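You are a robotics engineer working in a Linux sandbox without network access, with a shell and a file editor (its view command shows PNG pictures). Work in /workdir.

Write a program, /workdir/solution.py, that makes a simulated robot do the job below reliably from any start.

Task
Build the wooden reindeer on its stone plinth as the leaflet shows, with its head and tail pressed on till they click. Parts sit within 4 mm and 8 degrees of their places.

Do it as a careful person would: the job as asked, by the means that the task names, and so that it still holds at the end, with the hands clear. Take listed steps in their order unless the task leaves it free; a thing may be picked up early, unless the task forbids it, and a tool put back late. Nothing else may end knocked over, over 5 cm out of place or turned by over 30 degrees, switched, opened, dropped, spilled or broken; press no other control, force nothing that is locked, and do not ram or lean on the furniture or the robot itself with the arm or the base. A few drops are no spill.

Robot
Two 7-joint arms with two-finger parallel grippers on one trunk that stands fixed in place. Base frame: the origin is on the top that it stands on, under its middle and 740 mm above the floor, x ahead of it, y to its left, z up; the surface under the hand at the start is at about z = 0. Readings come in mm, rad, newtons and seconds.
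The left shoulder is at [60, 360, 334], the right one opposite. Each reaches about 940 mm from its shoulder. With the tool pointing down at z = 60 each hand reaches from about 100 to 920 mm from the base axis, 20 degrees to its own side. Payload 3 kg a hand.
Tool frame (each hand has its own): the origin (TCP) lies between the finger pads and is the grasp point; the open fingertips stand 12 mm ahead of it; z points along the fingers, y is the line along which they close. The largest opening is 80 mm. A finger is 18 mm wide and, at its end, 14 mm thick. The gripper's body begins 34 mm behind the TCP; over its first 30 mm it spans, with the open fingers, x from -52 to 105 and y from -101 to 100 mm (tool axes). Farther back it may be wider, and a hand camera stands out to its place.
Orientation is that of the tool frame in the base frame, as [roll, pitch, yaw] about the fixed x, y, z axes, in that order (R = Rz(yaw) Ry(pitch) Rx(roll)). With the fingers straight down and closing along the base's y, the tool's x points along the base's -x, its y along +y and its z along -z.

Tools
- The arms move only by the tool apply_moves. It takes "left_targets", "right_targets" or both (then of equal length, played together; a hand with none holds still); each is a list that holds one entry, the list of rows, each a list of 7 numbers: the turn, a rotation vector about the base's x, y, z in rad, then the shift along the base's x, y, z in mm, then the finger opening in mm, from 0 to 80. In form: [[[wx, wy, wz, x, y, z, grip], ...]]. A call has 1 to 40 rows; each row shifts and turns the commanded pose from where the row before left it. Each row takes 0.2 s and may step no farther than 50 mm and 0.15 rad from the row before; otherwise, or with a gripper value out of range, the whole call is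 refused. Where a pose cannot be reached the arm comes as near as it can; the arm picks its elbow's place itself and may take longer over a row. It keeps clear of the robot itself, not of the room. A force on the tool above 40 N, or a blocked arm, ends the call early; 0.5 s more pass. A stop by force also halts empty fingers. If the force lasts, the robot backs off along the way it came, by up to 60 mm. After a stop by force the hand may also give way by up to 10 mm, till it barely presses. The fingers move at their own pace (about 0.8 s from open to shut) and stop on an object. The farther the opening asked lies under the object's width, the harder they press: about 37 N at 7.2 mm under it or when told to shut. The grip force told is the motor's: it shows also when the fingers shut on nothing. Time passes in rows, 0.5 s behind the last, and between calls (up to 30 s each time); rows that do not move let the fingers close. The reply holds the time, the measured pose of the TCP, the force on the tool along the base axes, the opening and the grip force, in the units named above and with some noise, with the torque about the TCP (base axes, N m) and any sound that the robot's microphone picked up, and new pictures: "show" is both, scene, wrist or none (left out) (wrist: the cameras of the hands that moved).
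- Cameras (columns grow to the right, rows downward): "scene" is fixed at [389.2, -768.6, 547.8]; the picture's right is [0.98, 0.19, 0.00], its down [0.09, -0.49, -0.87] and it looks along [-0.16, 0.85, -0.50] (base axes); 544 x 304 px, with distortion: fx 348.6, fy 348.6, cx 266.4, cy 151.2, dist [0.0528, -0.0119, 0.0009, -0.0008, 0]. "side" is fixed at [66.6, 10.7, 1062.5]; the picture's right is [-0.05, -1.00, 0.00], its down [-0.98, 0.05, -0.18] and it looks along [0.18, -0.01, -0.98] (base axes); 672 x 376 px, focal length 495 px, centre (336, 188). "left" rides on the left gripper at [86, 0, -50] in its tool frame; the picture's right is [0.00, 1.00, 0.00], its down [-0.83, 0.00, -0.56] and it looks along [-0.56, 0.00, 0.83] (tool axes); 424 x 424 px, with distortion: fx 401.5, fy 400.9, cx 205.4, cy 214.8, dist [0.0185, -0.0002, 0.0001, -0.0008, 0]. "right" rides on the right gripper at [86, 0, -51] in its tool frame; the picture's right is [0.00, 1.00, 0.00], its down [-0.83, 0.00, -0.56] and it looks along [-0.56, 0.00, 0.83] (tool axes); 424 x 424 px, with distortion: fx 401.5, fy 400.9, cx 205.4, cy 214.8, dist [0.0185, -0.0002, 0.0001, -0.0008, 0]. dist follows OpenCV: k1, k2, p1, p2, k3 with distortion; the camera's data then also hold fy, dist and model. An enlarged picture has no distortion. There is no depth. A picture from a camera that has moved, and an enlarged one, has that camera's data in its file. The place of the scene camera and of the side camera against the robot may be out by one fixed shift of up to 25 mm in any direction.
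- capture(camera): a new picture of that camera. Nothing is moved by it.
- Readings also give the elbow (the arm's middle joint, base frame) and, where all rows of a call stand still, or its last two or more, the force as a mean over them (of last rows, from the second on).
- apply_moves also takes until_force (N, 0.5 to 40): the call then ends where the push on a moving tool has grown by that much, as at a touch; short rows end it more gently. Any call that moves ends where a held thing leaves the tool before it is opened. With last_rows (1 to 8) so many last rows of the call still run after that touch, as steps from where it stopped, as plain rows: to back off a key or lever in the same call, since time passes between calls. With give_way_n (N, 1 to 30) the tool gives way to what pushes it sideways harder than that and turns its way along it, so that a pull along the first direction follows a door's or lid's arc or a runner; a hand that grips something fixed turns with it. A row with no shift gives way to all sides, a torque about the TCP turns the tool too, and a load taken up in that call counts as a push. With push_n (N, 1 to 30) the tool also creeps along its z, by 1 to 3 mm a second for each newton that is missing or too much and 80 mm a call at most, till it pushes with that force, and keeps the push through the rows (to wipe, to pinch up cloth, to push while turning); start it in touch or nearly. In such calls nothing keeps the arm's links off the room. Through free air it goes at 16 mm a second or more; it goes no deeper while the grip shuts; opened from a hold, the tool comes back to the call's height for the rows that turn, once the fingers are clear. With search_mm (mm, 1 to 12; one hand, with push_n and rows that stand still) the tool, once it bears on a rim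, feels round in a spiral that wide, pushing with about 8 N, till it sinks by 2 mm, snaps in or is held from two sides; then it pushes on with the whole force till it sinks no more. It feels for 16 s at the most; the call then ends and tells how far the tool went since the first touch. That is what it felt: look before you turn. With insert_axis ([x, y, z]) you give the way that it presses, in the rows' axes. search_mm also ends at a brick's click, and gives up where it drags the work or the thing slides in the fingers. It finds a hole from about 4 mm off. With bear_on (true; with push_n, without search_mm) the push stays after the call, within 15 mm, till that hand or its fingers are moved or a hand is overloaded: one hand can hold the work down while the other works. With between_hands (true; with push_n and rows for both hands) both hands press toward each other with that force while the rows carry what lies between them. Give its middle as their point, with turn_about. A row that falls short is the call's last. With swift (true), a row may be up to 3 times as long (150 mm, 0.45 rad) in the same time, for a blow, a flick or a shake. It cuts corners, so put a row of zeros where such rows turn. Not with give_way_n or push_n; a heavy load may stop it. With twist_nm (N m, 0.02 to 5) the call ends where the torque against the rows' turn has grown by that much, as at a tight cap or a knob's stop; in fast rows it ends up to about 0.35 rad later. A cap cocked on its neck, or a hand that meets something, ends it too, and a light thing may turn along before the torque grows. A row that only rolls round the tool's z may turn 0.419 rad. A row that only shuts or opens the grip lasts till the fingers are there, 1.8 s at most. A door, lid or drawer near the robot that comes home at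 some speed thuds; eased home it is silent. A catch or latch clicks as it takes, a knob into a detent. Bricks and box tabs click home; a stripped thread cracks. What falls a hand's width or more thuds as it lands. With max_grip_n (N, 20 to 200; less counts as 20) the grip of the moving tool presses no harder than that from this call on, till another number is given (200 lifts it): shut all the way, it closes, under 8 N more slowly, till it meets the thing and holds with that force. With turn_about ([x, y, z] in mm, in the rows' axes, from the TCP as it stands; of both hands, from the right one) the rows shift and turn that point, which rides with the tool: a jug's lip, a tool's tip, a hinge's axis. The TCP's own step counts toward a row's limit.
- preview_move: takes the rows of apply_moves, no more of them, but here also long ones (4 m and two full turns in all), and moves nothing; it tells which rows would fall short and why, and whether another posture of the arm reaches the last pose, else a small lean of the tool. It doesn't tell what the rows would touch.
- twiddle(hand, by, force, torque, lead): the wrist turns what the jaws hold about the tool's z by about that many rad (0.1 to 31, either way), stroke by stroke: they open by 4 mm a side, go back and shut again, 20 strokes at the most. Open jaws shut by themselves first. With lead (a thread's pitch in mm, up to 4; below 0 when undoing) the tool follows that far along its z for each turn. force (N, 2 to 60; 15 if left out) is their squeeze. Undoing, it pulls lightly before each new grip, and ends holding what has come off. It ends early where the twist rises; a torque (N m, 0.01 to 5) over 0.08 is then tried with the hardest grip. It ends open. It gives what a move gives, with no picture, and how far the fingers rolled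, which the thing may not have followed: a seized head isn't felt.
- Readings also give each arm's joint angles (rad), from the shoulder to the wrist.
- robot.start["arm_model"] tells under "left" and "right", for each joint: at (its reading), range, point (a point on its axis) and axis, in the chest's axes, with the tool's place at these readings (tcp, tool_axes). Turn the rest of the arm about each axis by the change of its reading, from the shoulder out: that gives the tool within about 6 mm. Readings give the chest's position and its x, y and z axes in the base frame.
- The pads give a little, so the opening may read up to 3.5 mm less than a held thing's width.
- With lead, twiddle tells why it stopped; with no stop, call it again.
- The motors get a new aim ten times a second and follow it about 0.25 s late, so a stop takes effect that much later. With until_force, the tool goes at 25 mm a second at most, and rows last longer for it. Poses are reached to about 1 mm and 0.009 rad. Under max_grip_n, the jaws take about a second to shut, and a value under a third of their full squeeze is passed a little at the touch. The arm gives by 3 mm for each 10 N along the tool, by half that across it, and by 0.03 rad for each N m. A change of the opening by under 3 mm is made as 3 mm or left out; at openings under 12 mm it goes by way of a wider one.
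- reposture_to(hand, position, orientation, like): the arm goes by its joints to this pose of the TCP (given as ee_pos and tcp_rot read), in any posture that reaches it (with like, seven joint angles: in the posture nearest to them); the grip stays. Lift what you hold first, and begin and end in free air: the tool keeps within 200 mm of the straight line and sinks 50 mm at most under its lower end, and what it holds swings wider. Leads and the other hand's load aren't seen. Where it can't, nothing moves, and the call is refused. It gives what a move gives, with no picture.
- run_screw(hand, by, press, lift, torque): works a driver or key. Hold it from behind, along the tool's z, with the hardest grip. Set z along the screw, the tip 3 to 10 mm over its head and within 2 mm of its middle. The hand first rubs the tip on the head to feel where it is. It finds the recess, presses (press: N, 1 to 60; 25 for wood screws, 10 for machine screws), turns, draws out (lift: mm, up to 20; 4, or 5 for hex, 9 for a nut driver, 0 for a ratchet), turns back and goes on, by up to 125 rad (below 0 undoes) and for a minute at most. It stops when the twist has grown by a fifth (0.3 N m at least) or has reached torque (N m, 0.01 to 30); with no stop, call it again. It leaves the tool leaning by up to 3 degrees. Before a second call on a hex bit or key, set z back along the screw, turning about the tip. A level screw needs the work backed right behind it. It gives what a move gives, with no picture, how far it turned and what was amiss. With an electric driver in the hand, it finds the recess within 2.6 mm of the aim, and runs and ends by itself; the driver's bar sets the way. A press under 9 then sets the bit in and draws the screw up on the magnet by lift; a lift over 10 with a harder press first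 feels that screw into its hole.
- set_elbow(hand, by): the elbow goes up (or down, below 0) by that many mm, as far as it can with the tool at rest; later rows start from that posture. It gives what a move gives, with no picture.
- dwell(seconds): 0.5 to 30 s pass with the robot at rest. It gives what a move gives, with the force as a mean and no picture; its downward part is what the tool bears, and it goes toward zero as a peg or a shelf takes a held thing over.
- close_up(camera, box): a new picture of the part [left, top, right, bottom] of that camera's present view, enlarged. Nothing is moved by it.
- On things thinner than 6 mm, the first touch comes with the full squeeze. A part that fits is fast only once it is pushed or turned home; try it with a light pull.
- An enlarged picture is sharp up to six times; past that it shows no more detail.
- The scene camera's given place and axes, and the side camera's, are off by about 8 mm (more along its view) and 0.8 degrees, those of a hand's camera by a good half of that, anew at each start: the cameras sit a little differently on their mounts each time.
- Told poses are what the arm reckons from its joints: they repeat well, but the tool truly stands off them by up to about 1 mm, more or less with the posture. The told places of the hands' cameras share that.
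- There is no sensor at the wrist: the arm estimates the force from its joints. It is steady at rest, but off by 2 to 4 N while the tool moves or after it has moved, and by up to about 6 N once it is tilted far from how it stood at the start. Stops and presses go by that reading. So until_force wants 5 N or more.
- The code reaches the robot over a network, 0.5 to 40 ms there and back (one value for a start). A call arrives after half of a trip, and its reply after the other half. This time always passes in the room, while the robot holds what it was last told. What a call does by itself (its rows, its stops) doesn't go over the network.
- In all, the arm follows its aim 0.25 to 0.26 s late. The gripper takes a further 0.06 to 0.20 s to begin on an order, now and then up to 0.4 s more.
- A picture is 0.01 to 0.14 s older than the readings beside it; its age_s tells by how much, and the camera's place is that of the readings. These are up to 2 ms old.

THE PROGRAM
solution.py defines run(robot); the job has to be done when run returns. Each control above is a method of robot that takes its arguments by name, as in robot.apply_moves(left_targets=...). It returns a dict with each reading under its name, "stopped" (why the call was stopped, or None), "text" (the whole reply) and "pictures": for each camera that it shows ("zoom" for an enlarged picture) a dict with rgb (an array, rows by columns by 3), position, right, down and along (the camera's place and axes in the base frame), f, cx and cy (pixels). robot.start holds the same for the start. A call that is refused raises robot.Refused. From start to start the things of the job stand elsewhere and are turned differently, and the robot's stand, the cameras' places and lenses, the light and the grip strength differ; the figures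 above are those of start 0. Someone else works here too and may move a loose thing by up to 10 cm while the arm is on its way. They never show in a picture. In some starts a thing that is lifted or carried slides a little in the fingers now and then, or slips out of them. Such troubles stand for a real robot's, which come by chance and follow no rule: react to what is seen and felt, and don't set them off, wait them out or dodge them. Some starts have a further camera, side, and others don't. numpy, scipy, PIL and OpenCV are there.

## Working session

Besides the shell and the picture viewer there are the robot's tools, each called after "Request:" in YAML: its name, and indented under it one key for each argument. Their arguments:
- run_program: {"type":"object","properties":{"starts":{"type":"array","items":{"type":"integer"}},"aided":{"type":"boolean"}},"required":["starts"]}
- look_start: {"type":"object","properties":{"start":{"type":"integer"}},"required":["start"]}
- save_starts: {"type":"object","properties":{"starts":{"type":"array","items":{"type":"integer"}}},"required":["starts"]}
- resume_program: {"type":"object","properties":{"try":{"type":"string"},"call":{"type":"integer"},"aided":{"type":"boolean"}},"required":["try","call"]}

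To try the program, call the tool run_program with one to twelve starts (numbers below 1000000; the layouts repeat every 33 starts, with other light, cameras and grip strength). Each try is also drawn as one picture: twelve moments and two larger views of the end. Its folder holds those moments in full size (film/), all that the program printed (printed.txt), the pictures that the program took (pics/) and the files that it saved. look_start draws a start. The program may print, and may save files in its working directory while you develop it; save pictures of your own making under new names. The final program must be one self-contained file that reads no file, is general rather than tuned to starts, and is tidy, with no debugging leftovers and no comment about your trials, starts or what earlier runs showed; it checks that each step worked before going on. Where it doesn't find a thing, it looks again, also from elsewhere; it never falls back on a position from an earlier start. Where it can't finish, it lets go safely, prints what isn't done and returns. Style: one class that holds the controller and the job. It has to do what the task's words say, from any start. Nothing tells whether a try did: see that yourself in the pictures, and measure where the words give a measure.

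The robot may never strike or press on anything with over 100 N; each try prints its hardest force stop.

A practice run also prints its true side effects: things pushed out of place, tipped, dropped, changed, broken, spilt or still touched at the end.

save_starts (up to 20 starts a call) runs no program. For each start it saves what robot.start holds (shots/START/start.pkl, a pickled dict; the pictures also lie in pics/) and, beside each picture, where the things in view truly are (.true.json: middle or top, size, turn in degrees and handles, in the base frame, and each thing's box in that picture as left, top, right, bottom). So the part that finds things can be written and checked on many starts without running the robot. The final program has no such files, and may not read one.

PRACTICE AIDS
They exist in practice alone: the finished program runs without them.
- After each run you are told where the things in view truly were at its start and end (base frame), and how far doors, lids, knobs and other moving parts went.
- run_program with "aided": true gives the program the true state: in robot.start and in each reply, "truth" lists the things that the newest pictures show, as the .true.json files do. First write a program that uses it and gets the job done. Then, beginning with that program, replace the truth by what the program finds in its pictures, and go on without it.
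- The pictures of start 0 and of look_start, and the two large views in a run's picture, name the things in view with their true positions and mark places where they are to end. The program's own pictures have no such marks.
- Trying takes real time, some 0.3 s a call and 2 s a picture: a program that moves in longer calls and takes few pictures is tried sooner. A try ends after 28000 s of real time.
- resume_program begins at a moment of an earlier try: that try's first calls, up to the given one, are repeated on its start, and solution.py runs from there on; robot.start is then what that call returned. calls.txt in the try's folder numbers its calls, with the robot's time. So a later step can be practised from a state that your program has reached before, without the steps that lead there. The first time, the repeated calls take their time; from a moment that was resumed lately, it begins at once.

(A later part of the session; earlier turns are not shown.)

```bash
cd /workdir/dev; cat a_geom.py a2_parts.py consts.py
```

```text
import contextlib
import copy
import functools
import itertools
from types import SimpleNamespace as Record

import cv2
import numpy as np
from scipy.linalg import block_diag
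from scipy.spatial import ConvexHull
from scipy.spatial.transform import Rotation

X, Y, Z = np.eye(3)
HANDS = ("left", "right")
OTHER = {"left": "right", "right": "left"}


# ---------------------------------------------------------------- geometry

def unit(v):
    v = np.asarray(v, float)
    return v / np.maximum(np.linalg.norm(v, axis=-1, keepdims=True), 1e-12)


def spin(vector):
    """Rotation matrices of rotation vectors."""
    return Rotation.from_rotvec(vector).as_matrix()


def spin_of(matrix):
    """Rotation vectors of rotation matrices."""
    return Rotation.from_matrix(matrix).as_rotvec()


def turn(axis, degrees):
    return spin(np.multiply.outer(np.radians(degrees), axis))


def swing(a, b):
    """The shortest rotation that takes direction a to direction b."""
    return Rotation.align_vectors([b], [a])[0].as_matrix()


def angle(a, b):
    """Degrees between directions."""
    return np.degrees(np.arccos(np.clip((unit(a) * unit(b)).sum(-1), -1, 1)))


def frame(position=(0, 0, 0), axes=np.eye(3)):
    """4 x 4 poses from positions and rotation matrices."""
    position, axes = np.asarray(position, float), np.asarray(axes, float)
    pose = np.zeros(np.broadcast_shapes(position.shape[:-1], axes.shape[:-2]) + (4, 4))
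    pose[..., :3, :3], pose[..., :3, 3], pose[..., 3, 3] = axes, position, 1
    return pose


def inverse(pose):
    axes = np.swapaxes(pose[..., :3, :3], -1, -2)
    return frame(-(axes @ pose[..., :3, 3:])[..., 0], axes)


def carry(pose, points):
    """Points of a frame, given in the frame that its pose is given in."""
    points = np.asarray(points, float)
    if points.ndim == 1:
        return pose[..., :3, :3] @ points + pose[..., :3, 3]
    return points @ np.swapaxes(pose[..., :3, :3], -1, -2) + pose[..., None, :3, 3]


def shifted(pose, shift):
    return frame(shift) @ pose


def nudged(pose, twist, pivot):
    """A pose turned by twist[:3] about a pivot and shifted by twist[3:]."""
    axes = spin(twist[:3])
    return frame(pivot + twist[3:] - axes @ pivot, axes) @ pose


def twist_between(a, b, point=(0, 0, 0)):
    """Turn from pose a to pose b, and the shift of a point that rides with them."""
    return np.r_[spin_of(b[:3, :3] @ a[:3, :3].T), carry(b, point) - carry(a, point)]


def box_distance(points, pose, half):
    """Signed distance of points from a box."""
    d = np.abs((points - pose[:3, 3]) @ pose[:3, :3]) - half
    return np.sqrt((np.maximum(d, 0) ** 2).sum(-1)) + np.minimum(d.max(-1), 0)


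# ---------------------------------------------------------------- shapes

CORNERS = np.array(list(itertools.product((-1, 1), repeat=3)), float)


def solid(points, tone, pose=np.eye(4), paint=False):
    """A convex piece: its planes, its box, and samples along its edges."""
    local = np.asarray(points, float)
    points = carry(pose, local)
    hull = ConvexHull(points)
    samples = []
    for face, (corners, neighbours) in enumerate(zip(hull.simplices, hull.neighbors)):
        for k, other in enumerate(neighbours):
            n1, n2 = hull.equations[face, :3], hull.equations[other, :3]
            if other > face and n1 @ n2 < 0.99999:
                a, b = points[np.delete(corners, k)]
                length = np.linalg.norm(b - a)
                count = int(np.ceil(length / (1.5 + length / 60)))
                samples += [np.r_[a + (b - a) * (i + 0.5) / count, (b - a) / length, n1, n2, length / count]
                            for i in range(count)]
    low, high = local.min(0), local.max(0)
    return Record(points=points[hull.vertices], tone=tone, paint=paint, edges=np.array(samples),
                  planes=np.unique(hull.equations.round(6), axis=0),
                  box=(pose @ frame((low + high) / 2), (high - low) / 2))


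def block(size, centre, tone, radius=0.0, axes=np.eye(3)):
    """A box, with rounded edges if a radius is given."""
    steps = np.radians(np.linspace(0, 90, 4 if radius > 2 else 3))
    octant = np.array([[np.cos(a) * np.cos(b), np.sin(a) * np.cos(b), np.sin(b)] for a in steps for b in steps])
    points = (CORNERS[:, None] * (np.array(size) / 2 - radius + radius * octant)).reshape(-1, 3)
    return solid(np.unique(points.round(6), axis=0), tone, frame(centre, axes))


def turned(profile, foot, tone, axes=np.eye(3), squash=1.0, paint=False):
    """A body of revolution about its z from (radius, height) pairs."""
    around = np.radians(np.arange(0, 360, 18))
    points = [[squash * r * np.cos(a), r * np.sin(a), z] for r, z in profile for a in around]
    return solid(points, tone, frame(foot, axes), paint)


def ball(radius, centre, tone):
    return block([2 * radius] * 3, centre, tone, radius)


def disc(radius, centre, tone, axes=np.eye(3)):
    """A round mark or hole on a face."""
    return turned([(radius, -0.05), (radius, 0.05)], centre, tone, axes, paint=True)


def square(side, centre):
    """A square hole in a level face."""
    return solid(CORNERS * [side / 2, side / 2, 0.05], "hole", frame(centre), paint=True)


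def tine(a, b, width, thickness):
    """A flat branch between two points of the y-z plane."""
    a, b = np.r_[0, a], np.r_[0, b]
    return block([thickness, width, np.linalg.norm(b - a)], (a + b) / 2, "white", 1.0, swing(Z, b - a))


def shape(solids, boxes=None):
    """The model of a thing, joined from convex pieces."""
    bulk = [s for s in solids if not s.paint]
    edges, tones = [], []
    for s in solids:
        keep = np.ones(len(s.edges), bool)
        for other in bulk:
            if other is not s:
                depth = (s.edges[:, :3] @ other.planes[:, :3].T + other.planes[:, 3]).max(1)
                keep &= depth > (0.2 if other.tone == s.tone else -0.2)
        edges.append(s.edges[keep])
        tones += [s.tone] * keep.sum()
    edges, points = np.vstack(edges), np.vstack([s.points for s in bulk])
    centre = (points.min(0) + points.max(0)) / 2
    skin = edges[np.unique((edges[:, :3] // 5), axis=0, return_index=True)[1], :3]
    return Record(solids=solids, skin=skin, corners=points[ConvexHull(points).vertices], centre=centre,
                  radius=np.linalg.norm(points - centre, axis=1).max(),
                  planes=np.vstack([s.planes for s in bulk]),
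                  starts=np.cumsum([0] + [len(s.planes) for s in bulk[:-1]]),
                  boxes=boxes or [s.box for s in bulk],
                  points=edges[:, :3], tangents=edges[:, 3:6], faces=edges[:, 6:12].reshape(-1, 2, 3),
                  lengths=edges[:, 12], tones=np.array(tones))


def hidden(points, eye, model, pose, margin):
    """Which points a thing, swollen by a margin, hides from an eye."""
    back = inverse(pose)
    points, eye = carry(back, points), carry(back, eye)
    rays = eye - points
    along = np.clip(((model.centre - points) * rays).sum(1) / (rays * rays).sum(1), 0, 1)
    near = np.linalg.norm(points + along[:, None] * rays - model.centre, axis=1) < model.radius + margin + 1
    result = np.zeros(len(points), bool)
    if near.any():
        slope = rays[near] @ model.planes[:, :3].T + 1e-9
        cut = (margin - points[near] @ model.planes[:, :3].T - model.planes[:, 3]) / slope
        enter = np.maximum.reduceat(np.where(slope < 0, cut, 0), model.starts, axis=1)
        leave = np.minimum.reduceat(np.where(slope > 0, cut, 1), model.starts, axis=1)
        result[near] = (np.maximum(enter, 0) < np.minimum(leave, 1)).any(1)
    return result


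def plinth_shape():
    top = [[sx * x, sy * y] for sx in (-1, 1) for sy in (-1, 1) for x, y in ((100, 45), (85, 60))]
    return shape([solid([[*p, z] for p in top for z in (-22, 0)], "stone")]
                 + [disc(4.2, [x, y, 0], "hole") for x in (-40, 40) for y in (-15, 15)])


def leg_shape():
    tenon = [[sx * a, sy * a, z] for sx in (-1, 1) for sy in (-1, 1) for a, z in ((5, 70), (5, 82.5), (3.5, 84))]
    solids = [block([16, 40, 18], [0, 0, 61], "wood", 2), solid(tenon, "pale")]
    for y in (-15, 15):
        solids += [turned([(6.8, 0), (5.5, 9)], [0, y, 0], "dark"),
                   turned([(5.5, 9), (7.1, 54)], [0, y, 0], "wood"),
                   turned([(2.7, -14), (3.7, -13), (3.7, 0)], [0, y, 0], "pale")]
    return shape(solids)


def body_shape():
    return shape([block([128, 42, 40], [0, 0, 20], "wood", 8),
                  turned([(10.5, 38), (9.5, 72)], [43, 0, 0], "wood"),
                  turned([(4, 72), (4, 82), (3, 83)], [43, 0, 0], "pale"),
                  disc(3.8, [-48, 0, 40], "hole"), square(11, [-40, 0, 0]), square(11, [40, 0, 0])]
                 + [disc(3, [x, y, 40.1], "white") for x, y in ((-34, -6), (-28, 8), (-16, -7), (-4, 7), (8, -6))])


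def collar_shape():
    wall = ((17.3, -6), (17.3, 6), (12.3, 6), (11.1, 4.8), (11.1, -4.8), (12.3, -6))
    return shape([solid([[r * np.cos(a), r * np.sin(a), z] for a in np.radians([start, start + 18]) for r, z in wall], "red")
                  for start in range(0, 360, 18)], boxes=[(np.eye(4), np.array([17.0, 17.0, 6.0]))])


def head_shape():
    solids = [block([36, 34, 32], [0, 0, 16], "wood", 3.4),
              turned([(13.3, 17), (9, 42.2), (5.8, 46)], [0, 0, 14.5], "wood", turn(Y, 90)),
              ball(5, [46, 0, 17.3], "dark"), disc(4.3, [0, 0, 0], "hole")]
    for side in (-1, 1):
        solids += [square(6.6, [-2, side * 8.5, 32]), disc(2.1, [9, side * 17.1, 22], "dark", turn(X, 90)),
                   turned([(1.9, 0), (5.1, 7), (0.8, 18.2)], [-13, side * 16, 24], "ear", turn(X, -side * 65), 0.4)]
    return shape(solids)


def antler_shape():
    return shape([block([6.2, 6.2, 13], [0, 0, -5.5], "white", 0.8), block([8, 9, 12], [0, 0, 6], "white", 1.2),
                  tine((-0.2, 10), (16.4, 34.3), 5.2, 6), tine((15.7, 31), (20.4, 65.2), 4.8, 6),
                  tine((15.4, 31.2), (39.6, 44), 4.6, 6), tine((17.5, 46.3), (4, 59.2), 4.8, 6)])


def tail_shape():
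    return shape([turned([(6, 0), (8.5, 7), (8, 16), (2, 28)], [0, 0, 0], "white"),
                  turned([(2.5, -12), (3.5, -11), (3.5, 0)], [0, 0, 0], "pale")])


def board_shape():
    return shape([block([270, 280, 18], [0, 0, -9], "board")])


def sheet_shape():
    """The leaflet, which stands like a tent; the origin is the middle of its front foot."""
    side = ((0, 0), (90, 265), (135, 265), (195, 0))
    return shape([solid([[x, y, z] for y in (-210, 210) for x, z in side], "paper")],
                 boxes=[(frame(axes=turn(Y, 19)) @ frame([60, 0, 140]), np.array([66, 216, 146])),
                        (frame([145, 0, 135]), np.array([55, 216, 135]))])


@functools.lru_cache(None)
def hand_shape(gap, camera):
    """The gripper in its tool frame, with or without its camera."""
    solids = [solid([[sx * x, sy * 102, z] for sx in (-1, 1) for sy in (-1, 1) for x, z in ((19, -34), (31, -112))], "hand"),
              block([24, 30, 32], [-41, 0, -66], "hand")]
    solids += [block([26, 26, 26], [93, 0, -67], "hand", 0, turn(Y, -34))] * camera
    pad = [(9, -6.5), (9, 9), (6, 12.3)]
    shank = [(9, 8, -6.5), (9, 15, -6.5), (10.5, 11, -34), (10.5, 26.5, -34), (10.5, 26.5, -22)]
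    for side in (-1, 1):
        solids += [solid([[sx * x, side * (gap / 2 + y), z] for sx in (-1, 1) for x, z in pad for y in (0, 14.5)], "hand"),
                   solid([[sx * x, side * (gap / 2 + y), z] for sx in (-1, 1) for x, y, z in shank], "hand")]
    return shape(solids)


def finger_points(gap):
    """Points on both fingers in the tool frame."""
    finger = [(x, y, z) for x in (-9, -3, 3, 9) for y in (0, 7, 14.5) for z in (-6, 1.5, 9) if y != 7 or abs(x) == 9]
    finger += [(x, y, 12.3) for x in (-6, 0, 6) for y in (0, 7, 14.5)]
    finger += [(x, y, z) for x in (-10.5, 0, 10.5) for y, z in ((11, -15), (21, -15), (11, -26), (26.5, -24))]
    return np.array([(x, side * (gap / 2 + y), z) for side in (-1, 1) for x, y, z in finger])


# ---------------------------------------------------------------- arms

REST_POSTURE = np.array([0, -0.1, 0, 2.3, 0, 0.8, -0.6])
# Balls (x, y, z, radius) that fill the gripper's body and the wrist, in the tool frame.
PALM_BALLS = np.array([(x, y, -39, 5) for x in (-14, 0, 14) for y in np.linspace(-96, 96, 17)]
                      + [(0, y, -53, 19.5) for y in np.linspace(-83, 83, 13)]
                      + [(0, y, -86, 31) for y in np.linspace(-72, 72, 7)]
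                      + [(-41, 0, -66, 23), (93, 0, -67, 22), (70, 0, -82, 9), (50, 0, -90, 9)], float)
WRIST_BALLS = np.array([(0, 0, -250, 50), (0, 0, -207, 56), (0, 0, -165, 50), (0, 0, -130, 46), (0, 64, -134, 29)], float)
BULK_BALLS = np.array([(0, y, -70, 38) for y in (-68, -34, 0, 34, 68)]
                      + [(93, 0, -67, 23), (-41, 0, -66, 23), (0, 45, -8, 25), (0, -45, -8, 25), (0, 0, -8, 25)], float)


def arm_model(told, chest):
    """Joint axes and ranges of an arm, in the base frame."""
    axes = unit(np.array(told["axis"]) @ chest[:3, :3].T)
    u, _, v = np.linalg.svd(np.array(told["tool_axes"]).T)
    low, high = np.array(told["range"]).T
    return Record(at=np.array(told["at"]), low=low, high=high, points=carry(chest, told["point"]), axes=axes,
                  cross=np.cross(np.eye(3), axes[:, None]), tool=chest @ frame(told["tcp"], u @ v))


def forward(arm, joints):
    """Tool poses, joint points and joint axes of many postures."""
    count = len(joints)
    axes, shift = np.tile(np.eye(3), (count, 1, 1)), np.zeros((count, 3))
    points, directions = np.empty((2, count, 7, 3))
    sine, versine = np.sin(joints - arm.at), 1 - np.cos(joints - arm.at)
    for i, cross in enumerate(arm.cross):
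        points[:, i], directions[:, i] = axes @ arm.points[i] + shift, axes @ arm.axes[i]
        axes = axes @ (np.eye(3) + sine[:, i, None, None] * cross + versine[:, i, None, None] * (cross @ cross))
        shift = points[:, i] - axes @ arm.points[i]
    return frame(shift, axes) @ arm.tool, points, directions


def solve(arm, goals, joints, rounds=30, margin=0.12):
    """Postures near the given ones that reach the goal poses, and which of them do."""
    low, high = arm.low + margin, arm.high - margin
    joints, miss = np.clip(joints, low, high), np.full(len(joints), np.inf)
    live = np.arange(len(joints))
    for _ in range(rounds):
        tool, points, directions = forward(arm, joints[live])
        error = np.hstack([(goals[live, :3, 3] - tool[:, :3, 3]) / 300,
                           spin_of(goals[live, :3, :3] @ tool[:, :3, :3].transpose(0, 2, 1))])
        miss[live] = np.linalg.norm(error, axis=1)
        busy = miss[live] > 5e-4
        if not busy.any():
            break
        jacobian = np.concatenate([np.cross(directions, tool[:, None, :3, 3] - points) / 300, directions], 2)[busy]
        live, error = live[busy], error[busy]
        error *= np.minimum(1, 0.7 / miss[live])[:, None]
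        for _ in range(2):
            step = (jacobian @ np.linalg.solve(jacobian.transpose(0, 2, 1) @ jacobian + 2e-3 * np.eye(6), error[..., None]))[..., 0]
            jacobian = jacobian * ~((joints[live] <= low) & (step < 0) | (joints[live] >= high) & (step > 0))[..., None]
        joints[live] = np.clip(joints[live] + step, low, high)
    return joints, miss < 2e-3


def link_balls(arm, joints):
    """Tool poses, and the arm as balls from the shoulder to the fingers: centres and radii."""
    tool, points, axes = forward(arm, joints)
    shoulder, upper, elbow, wrist = (points[:, i] for i in (1, 2, 3, 4))
    forearm = axes[:, 4] * np.sign(((wrist - elbow) * axes[:, 4]).sum(1))[:, None]
    balls = [(shoulder + 68 * axes[:, 1], 64), (shoulder - 68 * axes[:, 1], 64), (shoulder, 66),
             (0.7 * shoulder + 0.3 * upper, 62), (0.35 * shoulder + 0.65 * upper, 62),
             (elbow + 52 * axes[:, 3], 60), (elbow - 52 * axes[:, 3], 60), (wrist - 310 * forearm, 62),
             (wrist - 230 * forearm, 60), (wrist - 120 * forearm + 45 * axes[:, 5], 55),
             (wrist - 120 * forearm - 45 * axes[:, 5], 55), (wrist + 68 * axes[:, 5], 56),
             (wrist - 68 * axes[:, 5], 56), (wrist, 58)]
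    on_tool = np.vstack([WRIST_BALLS, BULK_BALLS])
    centres = np.concatenate([np.stack([c for c, _ in balls], 1), carry(tool, on_tool[:, :3])], 1)
    return tool, centres, np.r_[[r for _, r in balls], on_tool[:, 3]]


def distance(centres, radii, obstacles, cap=40.0):
    """For each set of balls, its least distance (up to cap) from obstacles: boxes swollen by a radius."""
    result = np.full(len(centres), float(cap))
    middle = centres.mean(1)
    reach = (np.linalg.norm(centres - middle[:, None], axis=2) + radii).max(1)
    for pose, half, swell in obstacles:
        near = box_distance(middle, pose, half) - reach - swell < result
        if near.any():
            result[near] = np.minimum(result[near], (box_distance(centres[near], pose, half) - radii).min(1) - swell)
    return result


def slab(low, high):
    """An upright obstacle between two corners."""
    return frame(np.add(low, high) / 2), np.subtract(high, low) / 2, 0.0


def path_length(path):
    return np.linalg.norm(np.diff(path, axis=0), axis=1).sum()


def shortcut(path, free):
    """A path without the stops that free straight moves can skip."""
    kept = [0]
    while kept[-1] < len(path) - 1:
        ahead = path[kept[-1] + 1:]
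        kept.append(kept[-1] + 1 + max(np.flatnonzero(free(np.broadcast_to(path[kept[-1]], ahead.shape), ahead)), default=0))
    return list(path[kept])


def finger_room(tools, gap, obstacles, cap=40.0):
    return distance(carry(tools, finger_points(gap)), 0.0, obstacles, cap)


def palm_room(tools, obstacles, cap=40.0):
    return distance(carry(tools, PALM_BALLS[:, :3]), PALM_BALLS[:, 3], obstacles, cap)


def backed(tools, length):
    """Tool poses drawn back along the fingers."""
    return tools @ frame([0, 0, -length])


def boxes_of(thing, swell=0.0):
    return [(thing.pose @ pose, half, swell) for pose, half in thing.model.boxes]


PARKED = np.array([0.0, -0.6, 0.0, 2.1, 0.0, 1.4, 0.0])


# ---------------------------------------------------------------- the kit

PLINTH_TOP, BOARD_TOP = 22.0, 18.0
FLOORS = (0, BOARD_TOP)
ORDER = ("leg", "leg", "body", "collar", "head", "antler", "antler", "tail")
MODELS = {"plinth": plinth_shape(), "board": board_shape(), "sheet": sheet_shape(), "leg": leg_shape(), "body": body_shape(),
          "collar": collar_shape(), "head": head_shape(), "antler": antler_shape(), "tail": tail_shape()}
ROUND, HALF_ROUND = range(0, 360, 15), range(0, 180, 15)
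SAME, FLIPPED, SPUN = (frame(axes=turn(Z, yaws)) for yaws in ([0], [0, 180], ROUND))

# tone: the material that gives it away.        twins: its symmetries.
# rests: (what points down, how deep it sticks in a board, yaws).
# lays: the sides on which it may be laid down.
# holds: (point, closing axis, width, how far the pads may sit off the point, cost).
# parent, seats: where it belongs.              tips: its points that meet the parent first.
# depth: how far it slides home from there.     clicks: whether it has to be pressed till it clicks.
PARTS = {
    "leg": Record(
        tone="wood", twins=FLIPPED, rests=[(-Z, 14, HALF_ROUND), (X, 0, ROUND), (Y, 0, ROUND)],
        lays=[X], holds=[((0, 0, 58), X, 16, 7, 0), ((0, 0, 48), Y, 44, 9, 0.8), ((0, 0, 22), Y, 43, 9, 1.5)],
        parent="plinth", seats=frame([[-40, 0, 0], [40, 0, 0]]), tips=[(0, -15, -14), (0, 15, -14)], depth=14, clicks=False),
    "body": Record(
        tone="wood", twins=SAME, rests=[(-Z, 0, ROUND), (Y, 0, ROUND), (-Y, 0, ROUND), ((-0.4, 0, 0.9), 0, ROUND)],
        lays=[-Z, Y, -Y], holds=[((-3, 0, 22), Y, 42, 9, 0), ((-3, 0, 20), Z, 40, 9, 1), ((43, 0, 57), X, 20, 5, 3)],
        parent="plinth", seats=frame([0, 0, 70]) @ FLIPPED, tips=[(-40, 0, 0), (40, 0, 0)], depth=14, clicks=False),
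    "collar": Record(
        tone="red", twins=np.vstack([SPUN, frame(axes=turn(X, 180)) @ SPUN]),
        rests=[(-Z, 0, [0]), ((0.4, 0, -0.9), 0, ROUND), ((1, 0, -1), 0, ROUND), (X, 0, HALF_ROUND)],
        lays=[-Z, X], holds=[((0, 0, 0), Y, 36, 7, 0), ((-9, 0, 0), Z, 12, 7, 2)],
        parent="body", seats=frame([[43, 0, 46]]), tips=[(0, 0, -6)], depth=43, clicks=False),
    "head": Record(
        tone="wood", twins=SAME,
        rests=[(-Z, 0, ROUND), (Z, 0, ROUND), (-X, 0, ROUND), ((0, 0.9, -0.45), 0, ROUND), ((0, -0.9, -0.45), 0, ROUND)],
        lays=[-Z, Z, -X], holds=[((2, 0, 15), Y, 34, 9, 0), ((3, 0, 16), Z, 32, 7, 1), ((16.5, 0, 17.3), X, 69, 4, 1.5)],
        parent="body", seats=frame([[43, 0, 72]]), tips=[(0, 0, 0)], depth=11, clicks=True),
    "antler": Record(
        tone="white", twins=SAME, rests=[(-Z, 12, ROUND), (X, 0, ROUND), (-X, 0, ROUND)],
        lays=[X, -X], holds=[((0, 17, 39), X, 6, 6, 0), ((0, 8, 22), (0, 0.826, -0.564), 5.2, 9, 2)],
        parent="head", seats=frame([[-2, 8.5, 32], [-2, -8.5, 32]]) @ FLIPPED, tips=[(0, 0, -12)], depth=12, clicks=False),
    "tail": Record(
        tone="white", twins=SPUN, rests=[(-Z, 12, [0]), (X, 0, ROUND)],
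        lays=[X], holds=[((0, 0, 11.5), Y, 17, 6, 0), ((0, 0, 8), Z, 40, 6, 2)],
        parent="body", seats=frame([[-48, 0, 40]]), tips=[(0, 0, -12)], depth=12, clicks=True)}

# Any way up, for a part that has fallen and leans on something.
TUMBLED = [(down, 0, ROUND) for down in itertools.product(range(-2, 3), repeat=3) if np.abs(down).max() == 2]

# How far a fit may move a thing: three turns (rad) and three shifts (mm).
LOOSE = (0.15, 0.15, 0.3, 10, 10, 6)
LEVEL = (0.002, 0.002, 0.1, 15, 15, 0.3)
KNOWN = (0.02, 0.02, 0.04, 3, 3, 1)
SEATED = (0.05, 0.05, 0.1, 2, 2, 3)
HELD = (0.015, 0.12, 0.015, 4, 1, 4)
FIRM = (0.005, 0.02, 0.005, 0.5, 0.3, 0.5)
# The same for a built part against the others, for all of them together, for a view, and for a camera on its hand.
PLAY = (0.01, 0.01, 0.02, 0.6, 0.6, 0.5)
SWAY = (0.003, 0.003, 0.01, 1.5, 1.5, 0.8)
VIEW_SLACK = (0.002, 0.002, 0.002, 0.8, 0.8, 0.8)
MOUNT_SLACK = (0.012, 0.012, 0.012, 8, 8, 8)

# How a part may have turned and slid between the pads, along the tool's axes.
SLIPS = [(0, tilt, 0, x, 0, z) for tilt in (0, -0.12, 0.12, -0.35, 0.35, -0.6, 0.6) for x in (0, -5, 5) for z in (0, -5, 5, 10, 15)]

BLUSH = np.array([0.83, -0.55])
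APPROACH, LIFT, ABOVE_PARTS = 45.0, 60.0, 112.0
ATTEMPTS = 10
```

```bash
cd /workdir/dev; cat b_vis.py b2_find.py
```

```text
# ---------------------------------------------------------------- pictures

def make_view(picture, hand):
    """An enlarged picture with its told camera pose, as brightness and two colour differences."""
    u, _, v = np.linalg.svd(np.array([picture["right"], picture["down"], picture["along"]]).T)
    red, green, blue = picture["rgb"].astype(np.float32).transpose(2, 0, 1)
    colours = np.dstack([(red + green + blue) / 3, red - green, (red + green) / 2 - blue])
    told = frame(picture["position"], u @ v)
    return Record(hand=hand, told=told, pose=told, rgb=picture["rgb"], colours=cv2.GaussianBlur(colours, (0, 0), 0.8),
                  f=picture["f"], centre=np.array([picture["cx"], picture["cy"]]), blinds=[])


def project(view, points):
    local = (points - view.pose[:3, 3]) @ view.pose[:3, :3]
    return view.f * local[..., :2] / np.maximum(local[..., 2:], 1) + view.centre


def unproject(view, pixel, height):
    """Where a pixel's ray meets a level plane."""
    ray = view.pose[:3, :3] @ np.r_[(pixel - view.centre) / view.f, 1]
    return view.pose[:3, 3] + ray * (height - view.pose[2, 3]) / ray[2]


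def sample(image, pixels):
    pixels = pixels.astype(np.float32)
    return cv2.remap(image, pixels[..., 0], pixels[..., 1], cv2.INTER_LINEAR, borderMode=cv2.BORDER_REPLICATE)


def outline(view, model, pose, others=()):
    """The contour samples of a thing that a view shows, with their outward normals in the picture."""
    eye = view.pose[:3, 3]
    facing = (model.faces * (carry(inverse(pose), eye) - model.points)[:, None]).sum(2)
    index = np.flatnonzero(facing[:, 0] * facing[:, 1] < 0)
    points = carry(pose, model.points[index])
    pixels = project(view, points)
    keep = ((pixels > 4) & (pixels < np.array(view.colours.shape[1::-1]) - 5)).all(1)
    for blind, at, margin in [(model, pose, -0.2), *others, *view.blinds]:
        keep[keep] = ~hidden(points[keep], eye, blind, at, margin)
    index, points, pixels = index[keep], points[keep], pixels[keep]
    across = np.cross(model.tangents[index] @ pose[:3, :3].T, unit(points - eye))
    foreshortening = np.linalg.norm(across, axis=1)
    across *= np.sign((across * (model.faces[index].sum(1) @ pose[:3, :3].T)).sum(1))[:, None]
    flat = (across @ view.pose[:3, :3])[:, :2]
    depth = (points - eye) @ view.pose[:3, 2]
    return Record(points=points, pixels=pixels, normals=unit(flat), tones=model.tones[index], scale=view.f / depth,
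                  across=across / np.maximum(np.linalg.norm(flat, axis=1), 1e-9)[:, None],
                  weights=np.minimum(model.lengths[index] * foreshortening, 2.0))


def find_edges(view, line, reach):
    """Along each contour normal: where the picture has edges (mm outward), and how clear they are."""
    steps = np.arange(-reach - 2, reach + 3)
    tangents = line.normals[:, ::-1] * [-1, 1]
    rays = line.pixels[:, None] + steps[:, None] * line.normals[:, None]
    profile = sum(sample(view.colours, rays + k * tangents[:, None]) for k in (-2, 0, 2)) / 3
    change = profile[:, 2:] - profile[:, :-2]
    level = profile[:, 1:-1, :1] + 12
    change[..., 1:] -= change[..., :1] * profile[:, 1:-1, 1:] / level
    slope = np.linalg.norm(change * [1, 2.5, 2.0], axis=2)
    before, peak, after = slope[:, :-2], slope[:, 1:-1], slope[:, 2:]
    is_peak = (peak >= before) & (peak > after)
    offsets = steps[2:-2] + 0.5 * (before - after) / np.minimum(before - 2 * peak + after, -1e-9) * is_peak
    contrast = is_peak * peak / level[:, 1:-1, 0]
    clarity = contrast ** 2 / (contrast ** 2 + 0.08 ** 2) * np.sqrt(contrast / contrast.max(1, keepdims=True).clip(1e-6))
    return offsets / line.scale[:, None], clarity


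def match(view, line):
    """The share of a contour that lies on clear edges."""
    if line.weights.sum() < 8:
        return 0.0
    offsets, clarity = find_edges(view, line, 4)
    width = np.hypot(0.35, 0.7 / line.scale)[:, None]
    return float((clarity * np.exp(-0.5 * (offsets / width) ** 2)).max(1) @ line.weights / line.weights.sum())


def leeway(things, joined):
    """The covariance of things' twists: each one's own slack, and the sway that joined things share."""
    blocks = [np.kron(np.eye(2), thing.slack_axes) * thing.slack for thing in things] + [np.diag(PLAY)] * len(joined)
    shared = np.zeros((len(blocks), 6, 6))
    for lever, thing in zip(shared[len(things):], joined):
        lever += np.eye(6)
        lever[3:, :3] = np.cross(np.eye(3), carry(thing.pose, thing.pivot) - joined[0].pose[:3, 3]).T
    root = np.hstack([block_diag(*blocks), shared.reshape(-1, 6) * SWAY])
    return root @ root.T


def fit(views, things, widths, joined=(), mounts=None):
    """Move things, and each view a little, till the models' contours lie on the pictures' edges.

    A thing's slack (radians and mm about its pivot, in its slack_axes) holds it to where it was expected.
    Joined things move mostly as one. With mounts (a correction of each hand camera's place) those are fitted too.
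    """
    hands = list(mounts or ())
    stiffness = np.linalg.inv(block_diag(
        leeway(things, joined), np.diag(np.array(VIEW_SLACK * len(views) + MOUNT_SLACK * len(hands), float) ** 2)))
    things = [*things, *joined]
    view_at, mount_at = 6 * len(things), 6 * (len(things) + len(views))
    expected = [thing.pose for thing in things]
    state = np.zeros(len(stiffness))
    for k, hand in enumerate(hands):
        state[mount_at + 6 * k:mount_at + 6 * k + 6] = twist_between(np.eye(4), mounts[hand])
    rest = [view.pose for view in views]
    for width in widths:
        rows, found, weights, blur = [], [], [], []
        for j, view in enumerate(views):
            for i, thing in enumerate(things):
                line = outline(view, thing.model, thing.pose, [(o.model, o.pose, -0.2) for o in things if o is not thing])
                if len(line.points) < 4:
                    continue
                spread = np.hypot(width, 0.7 / line.scale)
                offsets, clarity = find_edges(view, line, int(np.ceil(2.6 * (spread * line.scale).mean())))
                row = np.zeros((len(offsets), len(state)))
                row[:, 6 * i:6 * i + 6] = np.hstack(
                    [np.cross(line.points - carry(thing.pose, thing.pivot), line.across), line.across])
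                camera = -np.hstack([np.cross(line.points - view.pose[:3, 3], line.across) @ view.pose[:3, :3],
                                     line.across @ view.pose[:3, :3]])
                row[:, view_at + 6 * j:view_at + 6 * j + 6] = camera
                if hands:
                    k = mount_at + 6 * hands.index(view.hand)
                    row[:, k:k + 6] = camera
                rows.append(row)
                found.append((offsets, clarity))
                weights.append(line.weights / np.hypot(0.7, 1 / line.scale) ** 2)
                blur.append(spread[:, None])
        step = np.zeros(len(state))
        for _ in range(6 if rows else 0):
            normal, pull = stiffness.copy(), -stiffness @ state
            for row, (offsets, clarity), weight, spread in zip(rows, found, weights, blur):
                belief = clarity * np.exp(-0.5 * ((offsets - (row @ step)[:, None]) / spread) ** 2)
                total = belief.sum(1) + 1e-12
                trusted = row.T * (weight * total / (total + 0.15))
                normal += trusted @ row
                pull += trusted @ ((belief * offsets).sum(1) / total)
            step = np.linalg.solve(normal, pull)
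        state += step
        for i, thing in enumerate(things):
            thing.pose = nudged(expected[i], state[6 * i:6 * i + 6], carry(expected[i], thing.pivot))
        for k, hand in enumerate(hands):
            mounts[hand] = nudged(np.eye(4), state[mount_at + 6 * k:mount_at + 6 * k + 6], np.zeros(3))
        for j, view in enumerate(views):
            base = view.told @ mounts[view.hand] if hands else rest[j]
            view.pose = base @ nudged(np.eye(4), state[view_at + 6 * j:view_at + 6 * j + 6], np.zeros(3))



# ---------------------------------------------------------------- finding things

def make_thing(kind, pose, slack=LOOSE):
    model = MODELS[kind]
    return Record(kind=kind, model=model, pose=pose, pivot=model.centre, slack_axes=np.eye(3), slack=slack)


def fitted(views, thing, widths, joined=(), others=()):
    """A copy of a thing fitted to views, with its match from 0 to 1 and fitted copies of the joined things."""
    thing, views = copy.copy(thing), [copy.copy(view) for view in views]
    thing.joined = [copy.copy(other) for other in joined]
    fit(views, [thing], widths, thing.joined)
    thing.match = agreement(views, thing, [*thing.joined, *others])
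    return thing


def best_fit(views, starts, joined):
    """The best fit of a thing from several starts (the likeliest first), to views brought in line with joined things."""
    views, joined = [copy.copy(view) for view in views], [copy.copy(other) for other in joined]
    fit(views, [], (3, 2, 1.2, 0.7), joined)
    tries = [fitted(views, start, (2.5, 1.4, 0.7), others=joined) for start in starts]
    best = max(tries, key=lambda thing: thing.match + 0.03 * (thing is tries[0]))
    return fitted(views, best, (0.9, 0.6, 0.4), joined)


def moved(thing, twist):
    """A copy of a thing, turned about its pivot and shifted, along its slack axes."""
    thing = copy.copy(thing)
    thing.pose = nudged(thing.pose, np.kron(np.eye(2), thing.slack_axes) @ twist, carry(thing.pose, thing.pivot))
    return thing


def shows(view, point, border=20):
    pixel = project(view, point)
    return bool(((pixel > border) & (pixel < np.array(view.rgb.shape[1::-1]) - border)).all())


def middle(thing):
    return carry(thing.pose, thing.model.centre)


def lowest(thing):
    return carry(thing.pose, thing.model.corners)[:, 2].min()


def fallen(thing):
    """A part as it is expected after it has been let go: on the table below."""
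    return make_thing(thing.kind, shifted(thing.pose, min(0, BOARD_TOP / 2 - lowest(thing)) * Z))


def without(things, thing):
    return [other for other in things if other is not thing]


def grid(centre, half, cell, height):
    """A level square of cells; its columns run along x and its rows along y."""
    count = np.round(2 * np.broadcast_to(half, 2) / cell).astype(int)
    return Record(low=np.array(centre[:2]) - cell * (count - 1) / 2, size=tuple(count.tolist()), cell=cell, height=height)


def cast(view, points, plan):
    """The cells of a grid that points cover in a view."""
    eye = view.pose[:3, 3]
    scale = (eye[2] - plan.height) / np.maximum(eye[2] - points[..., 2:], 10)
    return (eye[:2] + (points[..., :2] - eye[:2]) * scale - plan.low) / plan.cell


def fill(image, cells, value=1):
    cv2.fillConvexPoly(image, cv2.convexHull((cells * 8).astype(np.int32)), value, shift=3)


def flatten(view, plan):
    """A view laid flat on a grid: the logarithms of its colours, and which cells it shows."""
    lens = np.array([[view.f, 0, view.centre[0]], [0, view.f, view.centre[1]], [0, 0, 1]])
    eye = view.pose[:3, 3]
    warp = lens @ view.pose[:3, :3].T @ np.array([plan.cell * X, plan.cell * Y, np.r_[plan.low, plan.height] - eye]).T
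    clear = np.ones(view.rgb.shape[:2], np.uint8)
    for model, pose, _ in view.blinds:
        for piece in model.solids:
            points = carry(pose, piece.points)
            if ((points - eye) @ view.pose[:3, 2]).min() > 5:
                fill(clear, project(view, points), 0)
    blur = max(0.6, 0.5 * plan.cell * view.f * abs(view.pose[2, 2]) / (eye[2] - plan.height))
    logs = np.log(cv2.GaussianBlur(view.rgb.astype(np.float32), (0, 0), blur) + 4)
    flags = cv2.WARP_INVERSE_MAP | cv2.INTER_LINEAR
    return (cv2.warpPerspective(logs, warp, plan.size, flags=flags, borderMode=cv2.BORDER_REPLICATE),
            cv2.warpPerspective(cv2.erode(clear, np.ones((13, 13))), warp, plan.size, flags=flags) > 0)


def tint(logs):
    """Red over green, and green over blue."""
    return logs[..., :2] - logs[..., 1:]


def ramp(value, low, high):
    return np.clip((value - low) / (high - low), 0, 1).astype(np.float32)


def table_tint(views):
    """The tint that one camera gives the table, whose green fills most of its views."""
    flat = [flatten(view, grid((330, 0), (280, 600), 5, 0)) for view in views]
    tints = np.vstack([tint(logs)[seen] for logs, seen in flat])
    blush = tints @ BLUSH
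    return np.median(tints[blush < np.percentile(blush, 12) + 0.04], 0)


def usual(image, span):
    """The median of an image's values (0 to 2.5) round each cell."""
    return cv2.medianBlur(np.clip(image * 100, 0, 255).astype(np.uint8), int(span / 2) * 2 + 1) / 100


def tone_map(logs, tone, table, cell):
    """How much each cell looks like a material, from 0 to 1, judged against the table's tint and the cells nearby."""
    colour = tint(logs) - table
    warmth, blush = colour.sum(2), colour @ BLUSH
    green = ramp(blush, 0.085, 0.045)
    if tone == "stone":
        return (1 - green) * ramp(warmth, 0.45, 0.12)
    if tone == "board":
        return (1 - green) * ramp(warmth, -0.05, 0.15)
    if tone == "open":
        return np.maximum(green, ramp(warmth, 0.12, 0.2))
    if tone == "table":
        return green
    if tone == "red":
        return ramp(blush, 0.32, 0.48)
    warmer = warmth - np.clip(usual(warmth + 0.27 * green, 110 / cell), 0.17, 0.45)
    if tone == "wood":
        return ramp(warmer, 0.05, 0.17) * ramp(blush, 0.48, 0.32)
    blue = logs[..., 2] - 3.05
    return ramp(blue - usual(blue, 44 / cell), 0.04, 0.26) * ramp(warmer, 0.05, -0.05) * ramp(blush, 0.02, 0.07)


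def pattern(inside, free, cell):
    """A template that gives the mean inside a silhouette less the mean round it; free cells don't count."""
    reach = 2 * int(round(max(4 / cell, 2))) + 1
    ring = (cv2.dilate(inside, cv2.getStructuringElement(cv2.MORPH_ELLIPSE, (reach, reach))) > inside) & ~free
    return (inside / max(inside.sum(), 1) - ring / max(ring.sum(), 1)).astype(np.float32)


def mosaic(views, plan, tone, tints):
    """The mean of a material's map over views (a half where none shows a cell), its highest value, and what is shown."""
    flat = [flatten(view, plan) for view in views]
    maps = np.array([tone_map(logs, tone, tints[view.hand], plan.cell) * seen for view, (logs, seen) in zip(views, flat)])
    count = sum(seen for _, seen in flat)
    return ((maps.sum(0) + 0.05) / (count + 0.1)).astype(np.float32), maps.max(0), count > 0


def find_slab(image, plan, kind, yaws=range(0, 180, 3)):
    """The best place of a thing's footprint in a mosaic: its score and pose. That place is wiped out."""
    model, best = MODELS[kind], (-2, None)
    count = int(np.linalg.norm(model.corners[:, :2], axis=1).max() / plan.cell) + 6
    for yaw in yaws:
        inside = np.zeros((2 * count + 1,) * 2, np.uint8)
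        fill(inside, (model.corners @ turn(Z, yaw).T)[:, :2] / plan.cell + count)
        scores = cv2.filter2D(image, -1, pattern(inside, inside > 0, plan.cell), borderType=cv2.BORDER_REPLICATE)
        _, score, _, cell = cv2.minMaxLoc(scores)
        if score > best[0]:
            best = score, frame([*(plan.low + np.array(cell) * plan.cell), plan.height], turn(Z, yaw))
    fill(image, (carry(best[1], model.corners)[:, :2] - plan.low) / plan.cell, 0.3)
    return best


def find_plinth(views, tints):
    """The plinth, as the best of a few stone-coloured patches, or None."""
    plan = grid((370, 0), (380, 700), 4, PLINTH_TOP)
    image, found = mosaic(views, plan, "stone", tints)[0], []
    for _ in range(4):
        score, pose = find_slab(image, plan, "plinth")
        thing = make_thing("plinth", pose, LOOSE)
        rated = [fitted([view], thing, (6, 4, 2.5, 1.5, 1)).match for view in views if shows(view, middle(thing))]
        found.append((score + max(rated, default=0), thing))
    score, thing = max(found, key=lambda pair: pair[0])
    return thing if score > 0.9 else None


def find_room(views, tints):
    """Where the table's free top ends ahead, to the left and to the right, and the pose of the leaflet."""
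    plan = grid((400, 0), (500, 900), 4, 0)
    green = cv2.morphologyEx((mosaic(views, plan, "table", tints)[1] > 0.5).astype(np.uint8), cv2.MORPH_OPEN, np.ones((5, 5)))
    xs, ys = (plan.low[k] + plan.cell * np.flatnonzero(green.sum(k) > 12) for k in (0, 1))
    closed = 1 - mosaic(views, plan, "open", tints)[1]
    rows, columns = np.indices(closed.shape) * plan.cell + plan.low[::-1, None, None]
    closed[(columns < 300) | (columns > xs[-1]) | (rows > ys[-1]) | (rows < ys[0])] = 0.45
    return Record(far=xs[-1], left=ys[-1], right=ys[0], sheet=find_slab(closed, plan, "sheet", range(-6, 7, 2))[1])


def resting(model, rests):
    """The poses in which a part stands, sticks or lies on the plane z = 0, with its middle over the origin."""
    poses = []
    for down, sunk, yaws in rests:
        for axes in turn(Z, np.array(yaws)) @ swing(down, -Z):
            poses.append(frame([*-(axes @ model.centre)[:2], -(model.corners @ axes[2]).min() - sunk], axes))
    return np.array(poses)


def hunt(views, kind, centre, reach, tints, floors, rests):
    """Poses near a place in which a part's silhouette fits the colours of views, best first, with their scores."""
    model, tone = MODELS[kind], PARTS[kind].tone
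    cell = float(np.clip(model.radius / 30, 0.8, 1.8))
    poses = np.vstack([frame([*centre[:2], floor]) @ resting(model, rests) for floor in floors])
    height = carry(poses, model.centre)[:, 2].mean()
    pieces = [(s.tone == tone, carry(poses, s.points)) for s in model.solids if not s.paint]
    steps, total, weight = int(reach / cell), 0, 0
    for view in views:
        eye = view.pose[:3, 3]
        half = model.radius * 1.3 * np.linalg.norm(eye - [*centre[:2], height]) / (eye[2] - height) + 10
        small = grid(centre, half, cell, height)
        large = grid(centre, (small.size[0] / 2 + steps) * cell, cell, height)
        logs, seen = flatten(view, large)
        share = cv2.resize(seen.astype(np.float32), (5, 5), interpolation=cv2.INTER_AREA)[1:4, 1:4].mean()
        if share < 0.6:
            continue
        image = np.where(seen, tone_map(logs, tone, tints[view.hand], cell), np.float32(0.3))
        cells, scores = [(main, cast(view, points, small)) for main, points in pieces], []
        for k in range(len(poses)):
            labels = np.zeros(small.size, np.uint8)
            for main, points in sorted(cells, key=lambda piece: piece[0]):
                fill(labels, points[k], 1 + main)
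            scores.append(cv2.matchTemplate(image, pattern(labels >> 1, labels > 0, cell), cv2.TM_CCORR))
        total, weight = total + share ** 3 * np.array(scores), weight + share ** 3
    if not weight:
        return []
    scores = total.reshape(len(poses), -1) / weight
    shifts = (np.array(np.unravel_index(scores.argmax(1), total.shape[1:]))[::-1].T - steps) * cell
    poses = frame(np.c_[shifts, np.zeros(len(poses))]) @ poses
    return [(scores[k].max(), poses[k]) for k in np.argsort(-scores.max(1))]


def spots(views, tone, tints, height):
    """Places where views show a patch of a material's colour and of a part's size, largest first."""
    found = []
    for view in views:
        plan = grid(unproject(view, view.centre, height), 360, 1.5, height)
        logs, seen = flatten(view, plan)
        mask = (tone_map(logs, tone, tints[view.hand], plan.cell) > 0.55) & seen
        _, _, stats, centres = cv2.connectedComponentsWithStats(mask.astype(np.uint8))
        found += [(area, plan.low + centre * plan.cell) for area, centre in zip(stats[1:, 4] * plan.cell ** 2, centres[1:])
                  if 90 < area < 12000]
    places = []
    for _, place in sorted(found, key=lambda spot: -spot[0]):
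        if all(np.linalg.norm(place - other) > 24 for other in places):
            places.append(place)
    return places


def agreement(views, thing, others=()):
    """How well a thing's contour lies on edges in those views that show it, from 0 to 1."""
    lines = [outline(view, thing.model, thing.pose, [(o.model, o.pose, -0.2) for o in others]) for view in views]
    lengths = np.array([line.weights.sum() for line in lines])
    return float(lengths @ [match(view, line) for view, line in zip(views, lines)] / (lengths.sum() + 15))


def identify(views, kind, centre, reach, tints, others, tries, floors, rests=None):
    """The part of a kind that fits views best near a place, with a score from 0 to 1; or None."""
    tried, best = [], None
    for score, pose in hunt(views, kind, centre, reach, tints, floors, rests or PARTS[kind].rests):
        if len(tried) == tries or score < 0.22:
            break
        thing = make_thing(kind, pose)
        if any(apart(thing, other) < 0.2 * thing.model.radius for other in tried):
            continue
        tried.append(thing)
        thing = fitted([view for view in views if shows(view, middle(thing), 0)], thing, (2.5, 1.5, 0.9, 0.6), others=others)
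        thing.score = 0.7 * thing.match + 0.3 * score
        if best is None or thing.score > best.score:
            best = thing
    return best


def apart(a, b):
    """How far two poses of a part differ, in mm at the part's worst corner, given its symmetries."""
    corners = a.model.corners[::8]
    return np.linalg.norm(carry(a.pose @ PARTS[a.kind].twins, corners) - carry(b.pose, corners), axis=2).max(1).min()


def overlap(a, b):
    """Whether two things fill much the same place; a thing that only lies on the plinth doesn't."""
    skin = -2 if "plinth" in (a.kind, b.kind) else 2
    return any((distance(carry(p.pose, p.model.skin)[:, None], 0.0, boxes_of(q)) < skin).mean() > 0.3 for p, q in ((a, b), (b, a)))


# ---------------------------------------------------------------- grasps

@functools.lru_cache(None)
def grasps(kind):
    """Ways to hold a part: tool poses in its frame by direction and by offset of the pads, their widths and costs."""
    own = boxes_of(make_thing(kind, np.eye(4)))
    offsets = np.array([(x, 0, z) for z in (0, 2, -2.5, -4.8, -6.5, -8.2) for x in (0, -3, 3, -6, 6)], float)
    poses, widths, costs = [], [], []
    for point, axis, width, play, cost in PARTS[kind].holds:
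        axes = (swing(Y, axis) @ turn(Y, ROUND)[:, None] @ turn(Z, [0, 180])).reshape(-1, 3, 3)
        tools = frame(point, axes)[:, None] @ frame(offsets - 3 * Z)
        flat = tools.reshape(-1, 4, 4)
        room = np.minimum.reduce([palm_room(flat, own) - 4, finger_room(flat, width + 2, own)]
                                 + [finger_room(backed(flat, back), width + 10, own) - 1 for back in (0, 8, 16, 26)])
        poses.append(tools)
        widths += [width] * len(tools)
        costs.append(np.where(room.reshape(len(tools), -1) > 0, cost + (offsets ** 2).sum(1) / play ** 2, np.inf))
    return np.vstack(poses), np.array(widths), np.vstack(costs)


def grasp_costs(kind, poses, obstacles, margin, slant):
    """The cost of each grasp on a part at each of these poses, by direction, offset and pose.

    The fingers open by a margin on each side; a tool that slants by that many degrees costs 1.
    """
    holds, widths, own = grasps(kind)
    costs = np.full(own.shape + (len(poses),), np.inf)
    tools = poses @ holds[:, None, 0]
    slants = angle(tools[..., :3, 2], -Z)
    way, pose = np.nonzero((slants < 92) & np.isfinite(own).any(1)[:, None])
    tools = tools[way, pose]
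    sweep = np.minimum.reduce([palm_room(t, obstacles, 20) for t in (backed(tools, APPROACH), shifted(tools, 70 * Z))])
    hopeful = (sweep > 3) & (palm_room(tools, obstacles, 0) > -8)
    for width in np.unique(widths):
        index = np.flatnonzero(hopeful & (widths[way] == width))
        k, offset = np.nonzero(np.isfinite(own[way[index]]))
        k = index[k]
        tools = poses[pose[k]] @ holds[way[k], offset]
        room = finger_room(tools, width + 2 * margin, obstacles, 5)
        k, offset, tools, room = (array[room > 0.9] for array in (k, offset, tools, room))
        for gap, at in ((width, tools), (width, shifted(tools, 12 * Z)), (width + 2 * margin, backed(tools, 12)),
                        (width + 2 * margin, backed(tools, 28))):
            room = np.minimum(room, finger_room(at, gap, obstacles, 5))
        palm = np.minimum.reduce([sweep[k], palm_room(tools, obstacles, 20), palm_room(shifted(tools, 25 * Z), obstacles, 20)])
        cost = 0.5 * (1 - room / 5) ** 2 + 1.5 * (1 - palm / 20) ** 3 + (slants[way[k], pose[k]] / slant) ** 2
        costs[way[k], offset, pose[k]] = np.where((room > 0.9) & (palm > 2.5), cost, np.inf)
    return costs


def course(tools, rises):
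    """For each grasp, the tool's poses: drawn back, at the part, and risen with it."""
    return np.stack([backed(tools, APPROACH), tools, shifted(tools, np.outer(rises, Z))], 1)


def upright_twin(thing):
    """A round part's pose, spun about its axis so that its y is level."""
    axis = thing.pose[:3, 2]
    if len(PARTS[thing.kind].twins) < len(SPUN) or angle(axis * np.sign(axis[2]), Z) < 3:
        return thing.pose
    level = unit(np.cross(Z, axis))
    return frame(thing.pose[:3, 3], np.column_stack([np.cross(level, axis), level, axis]))
```

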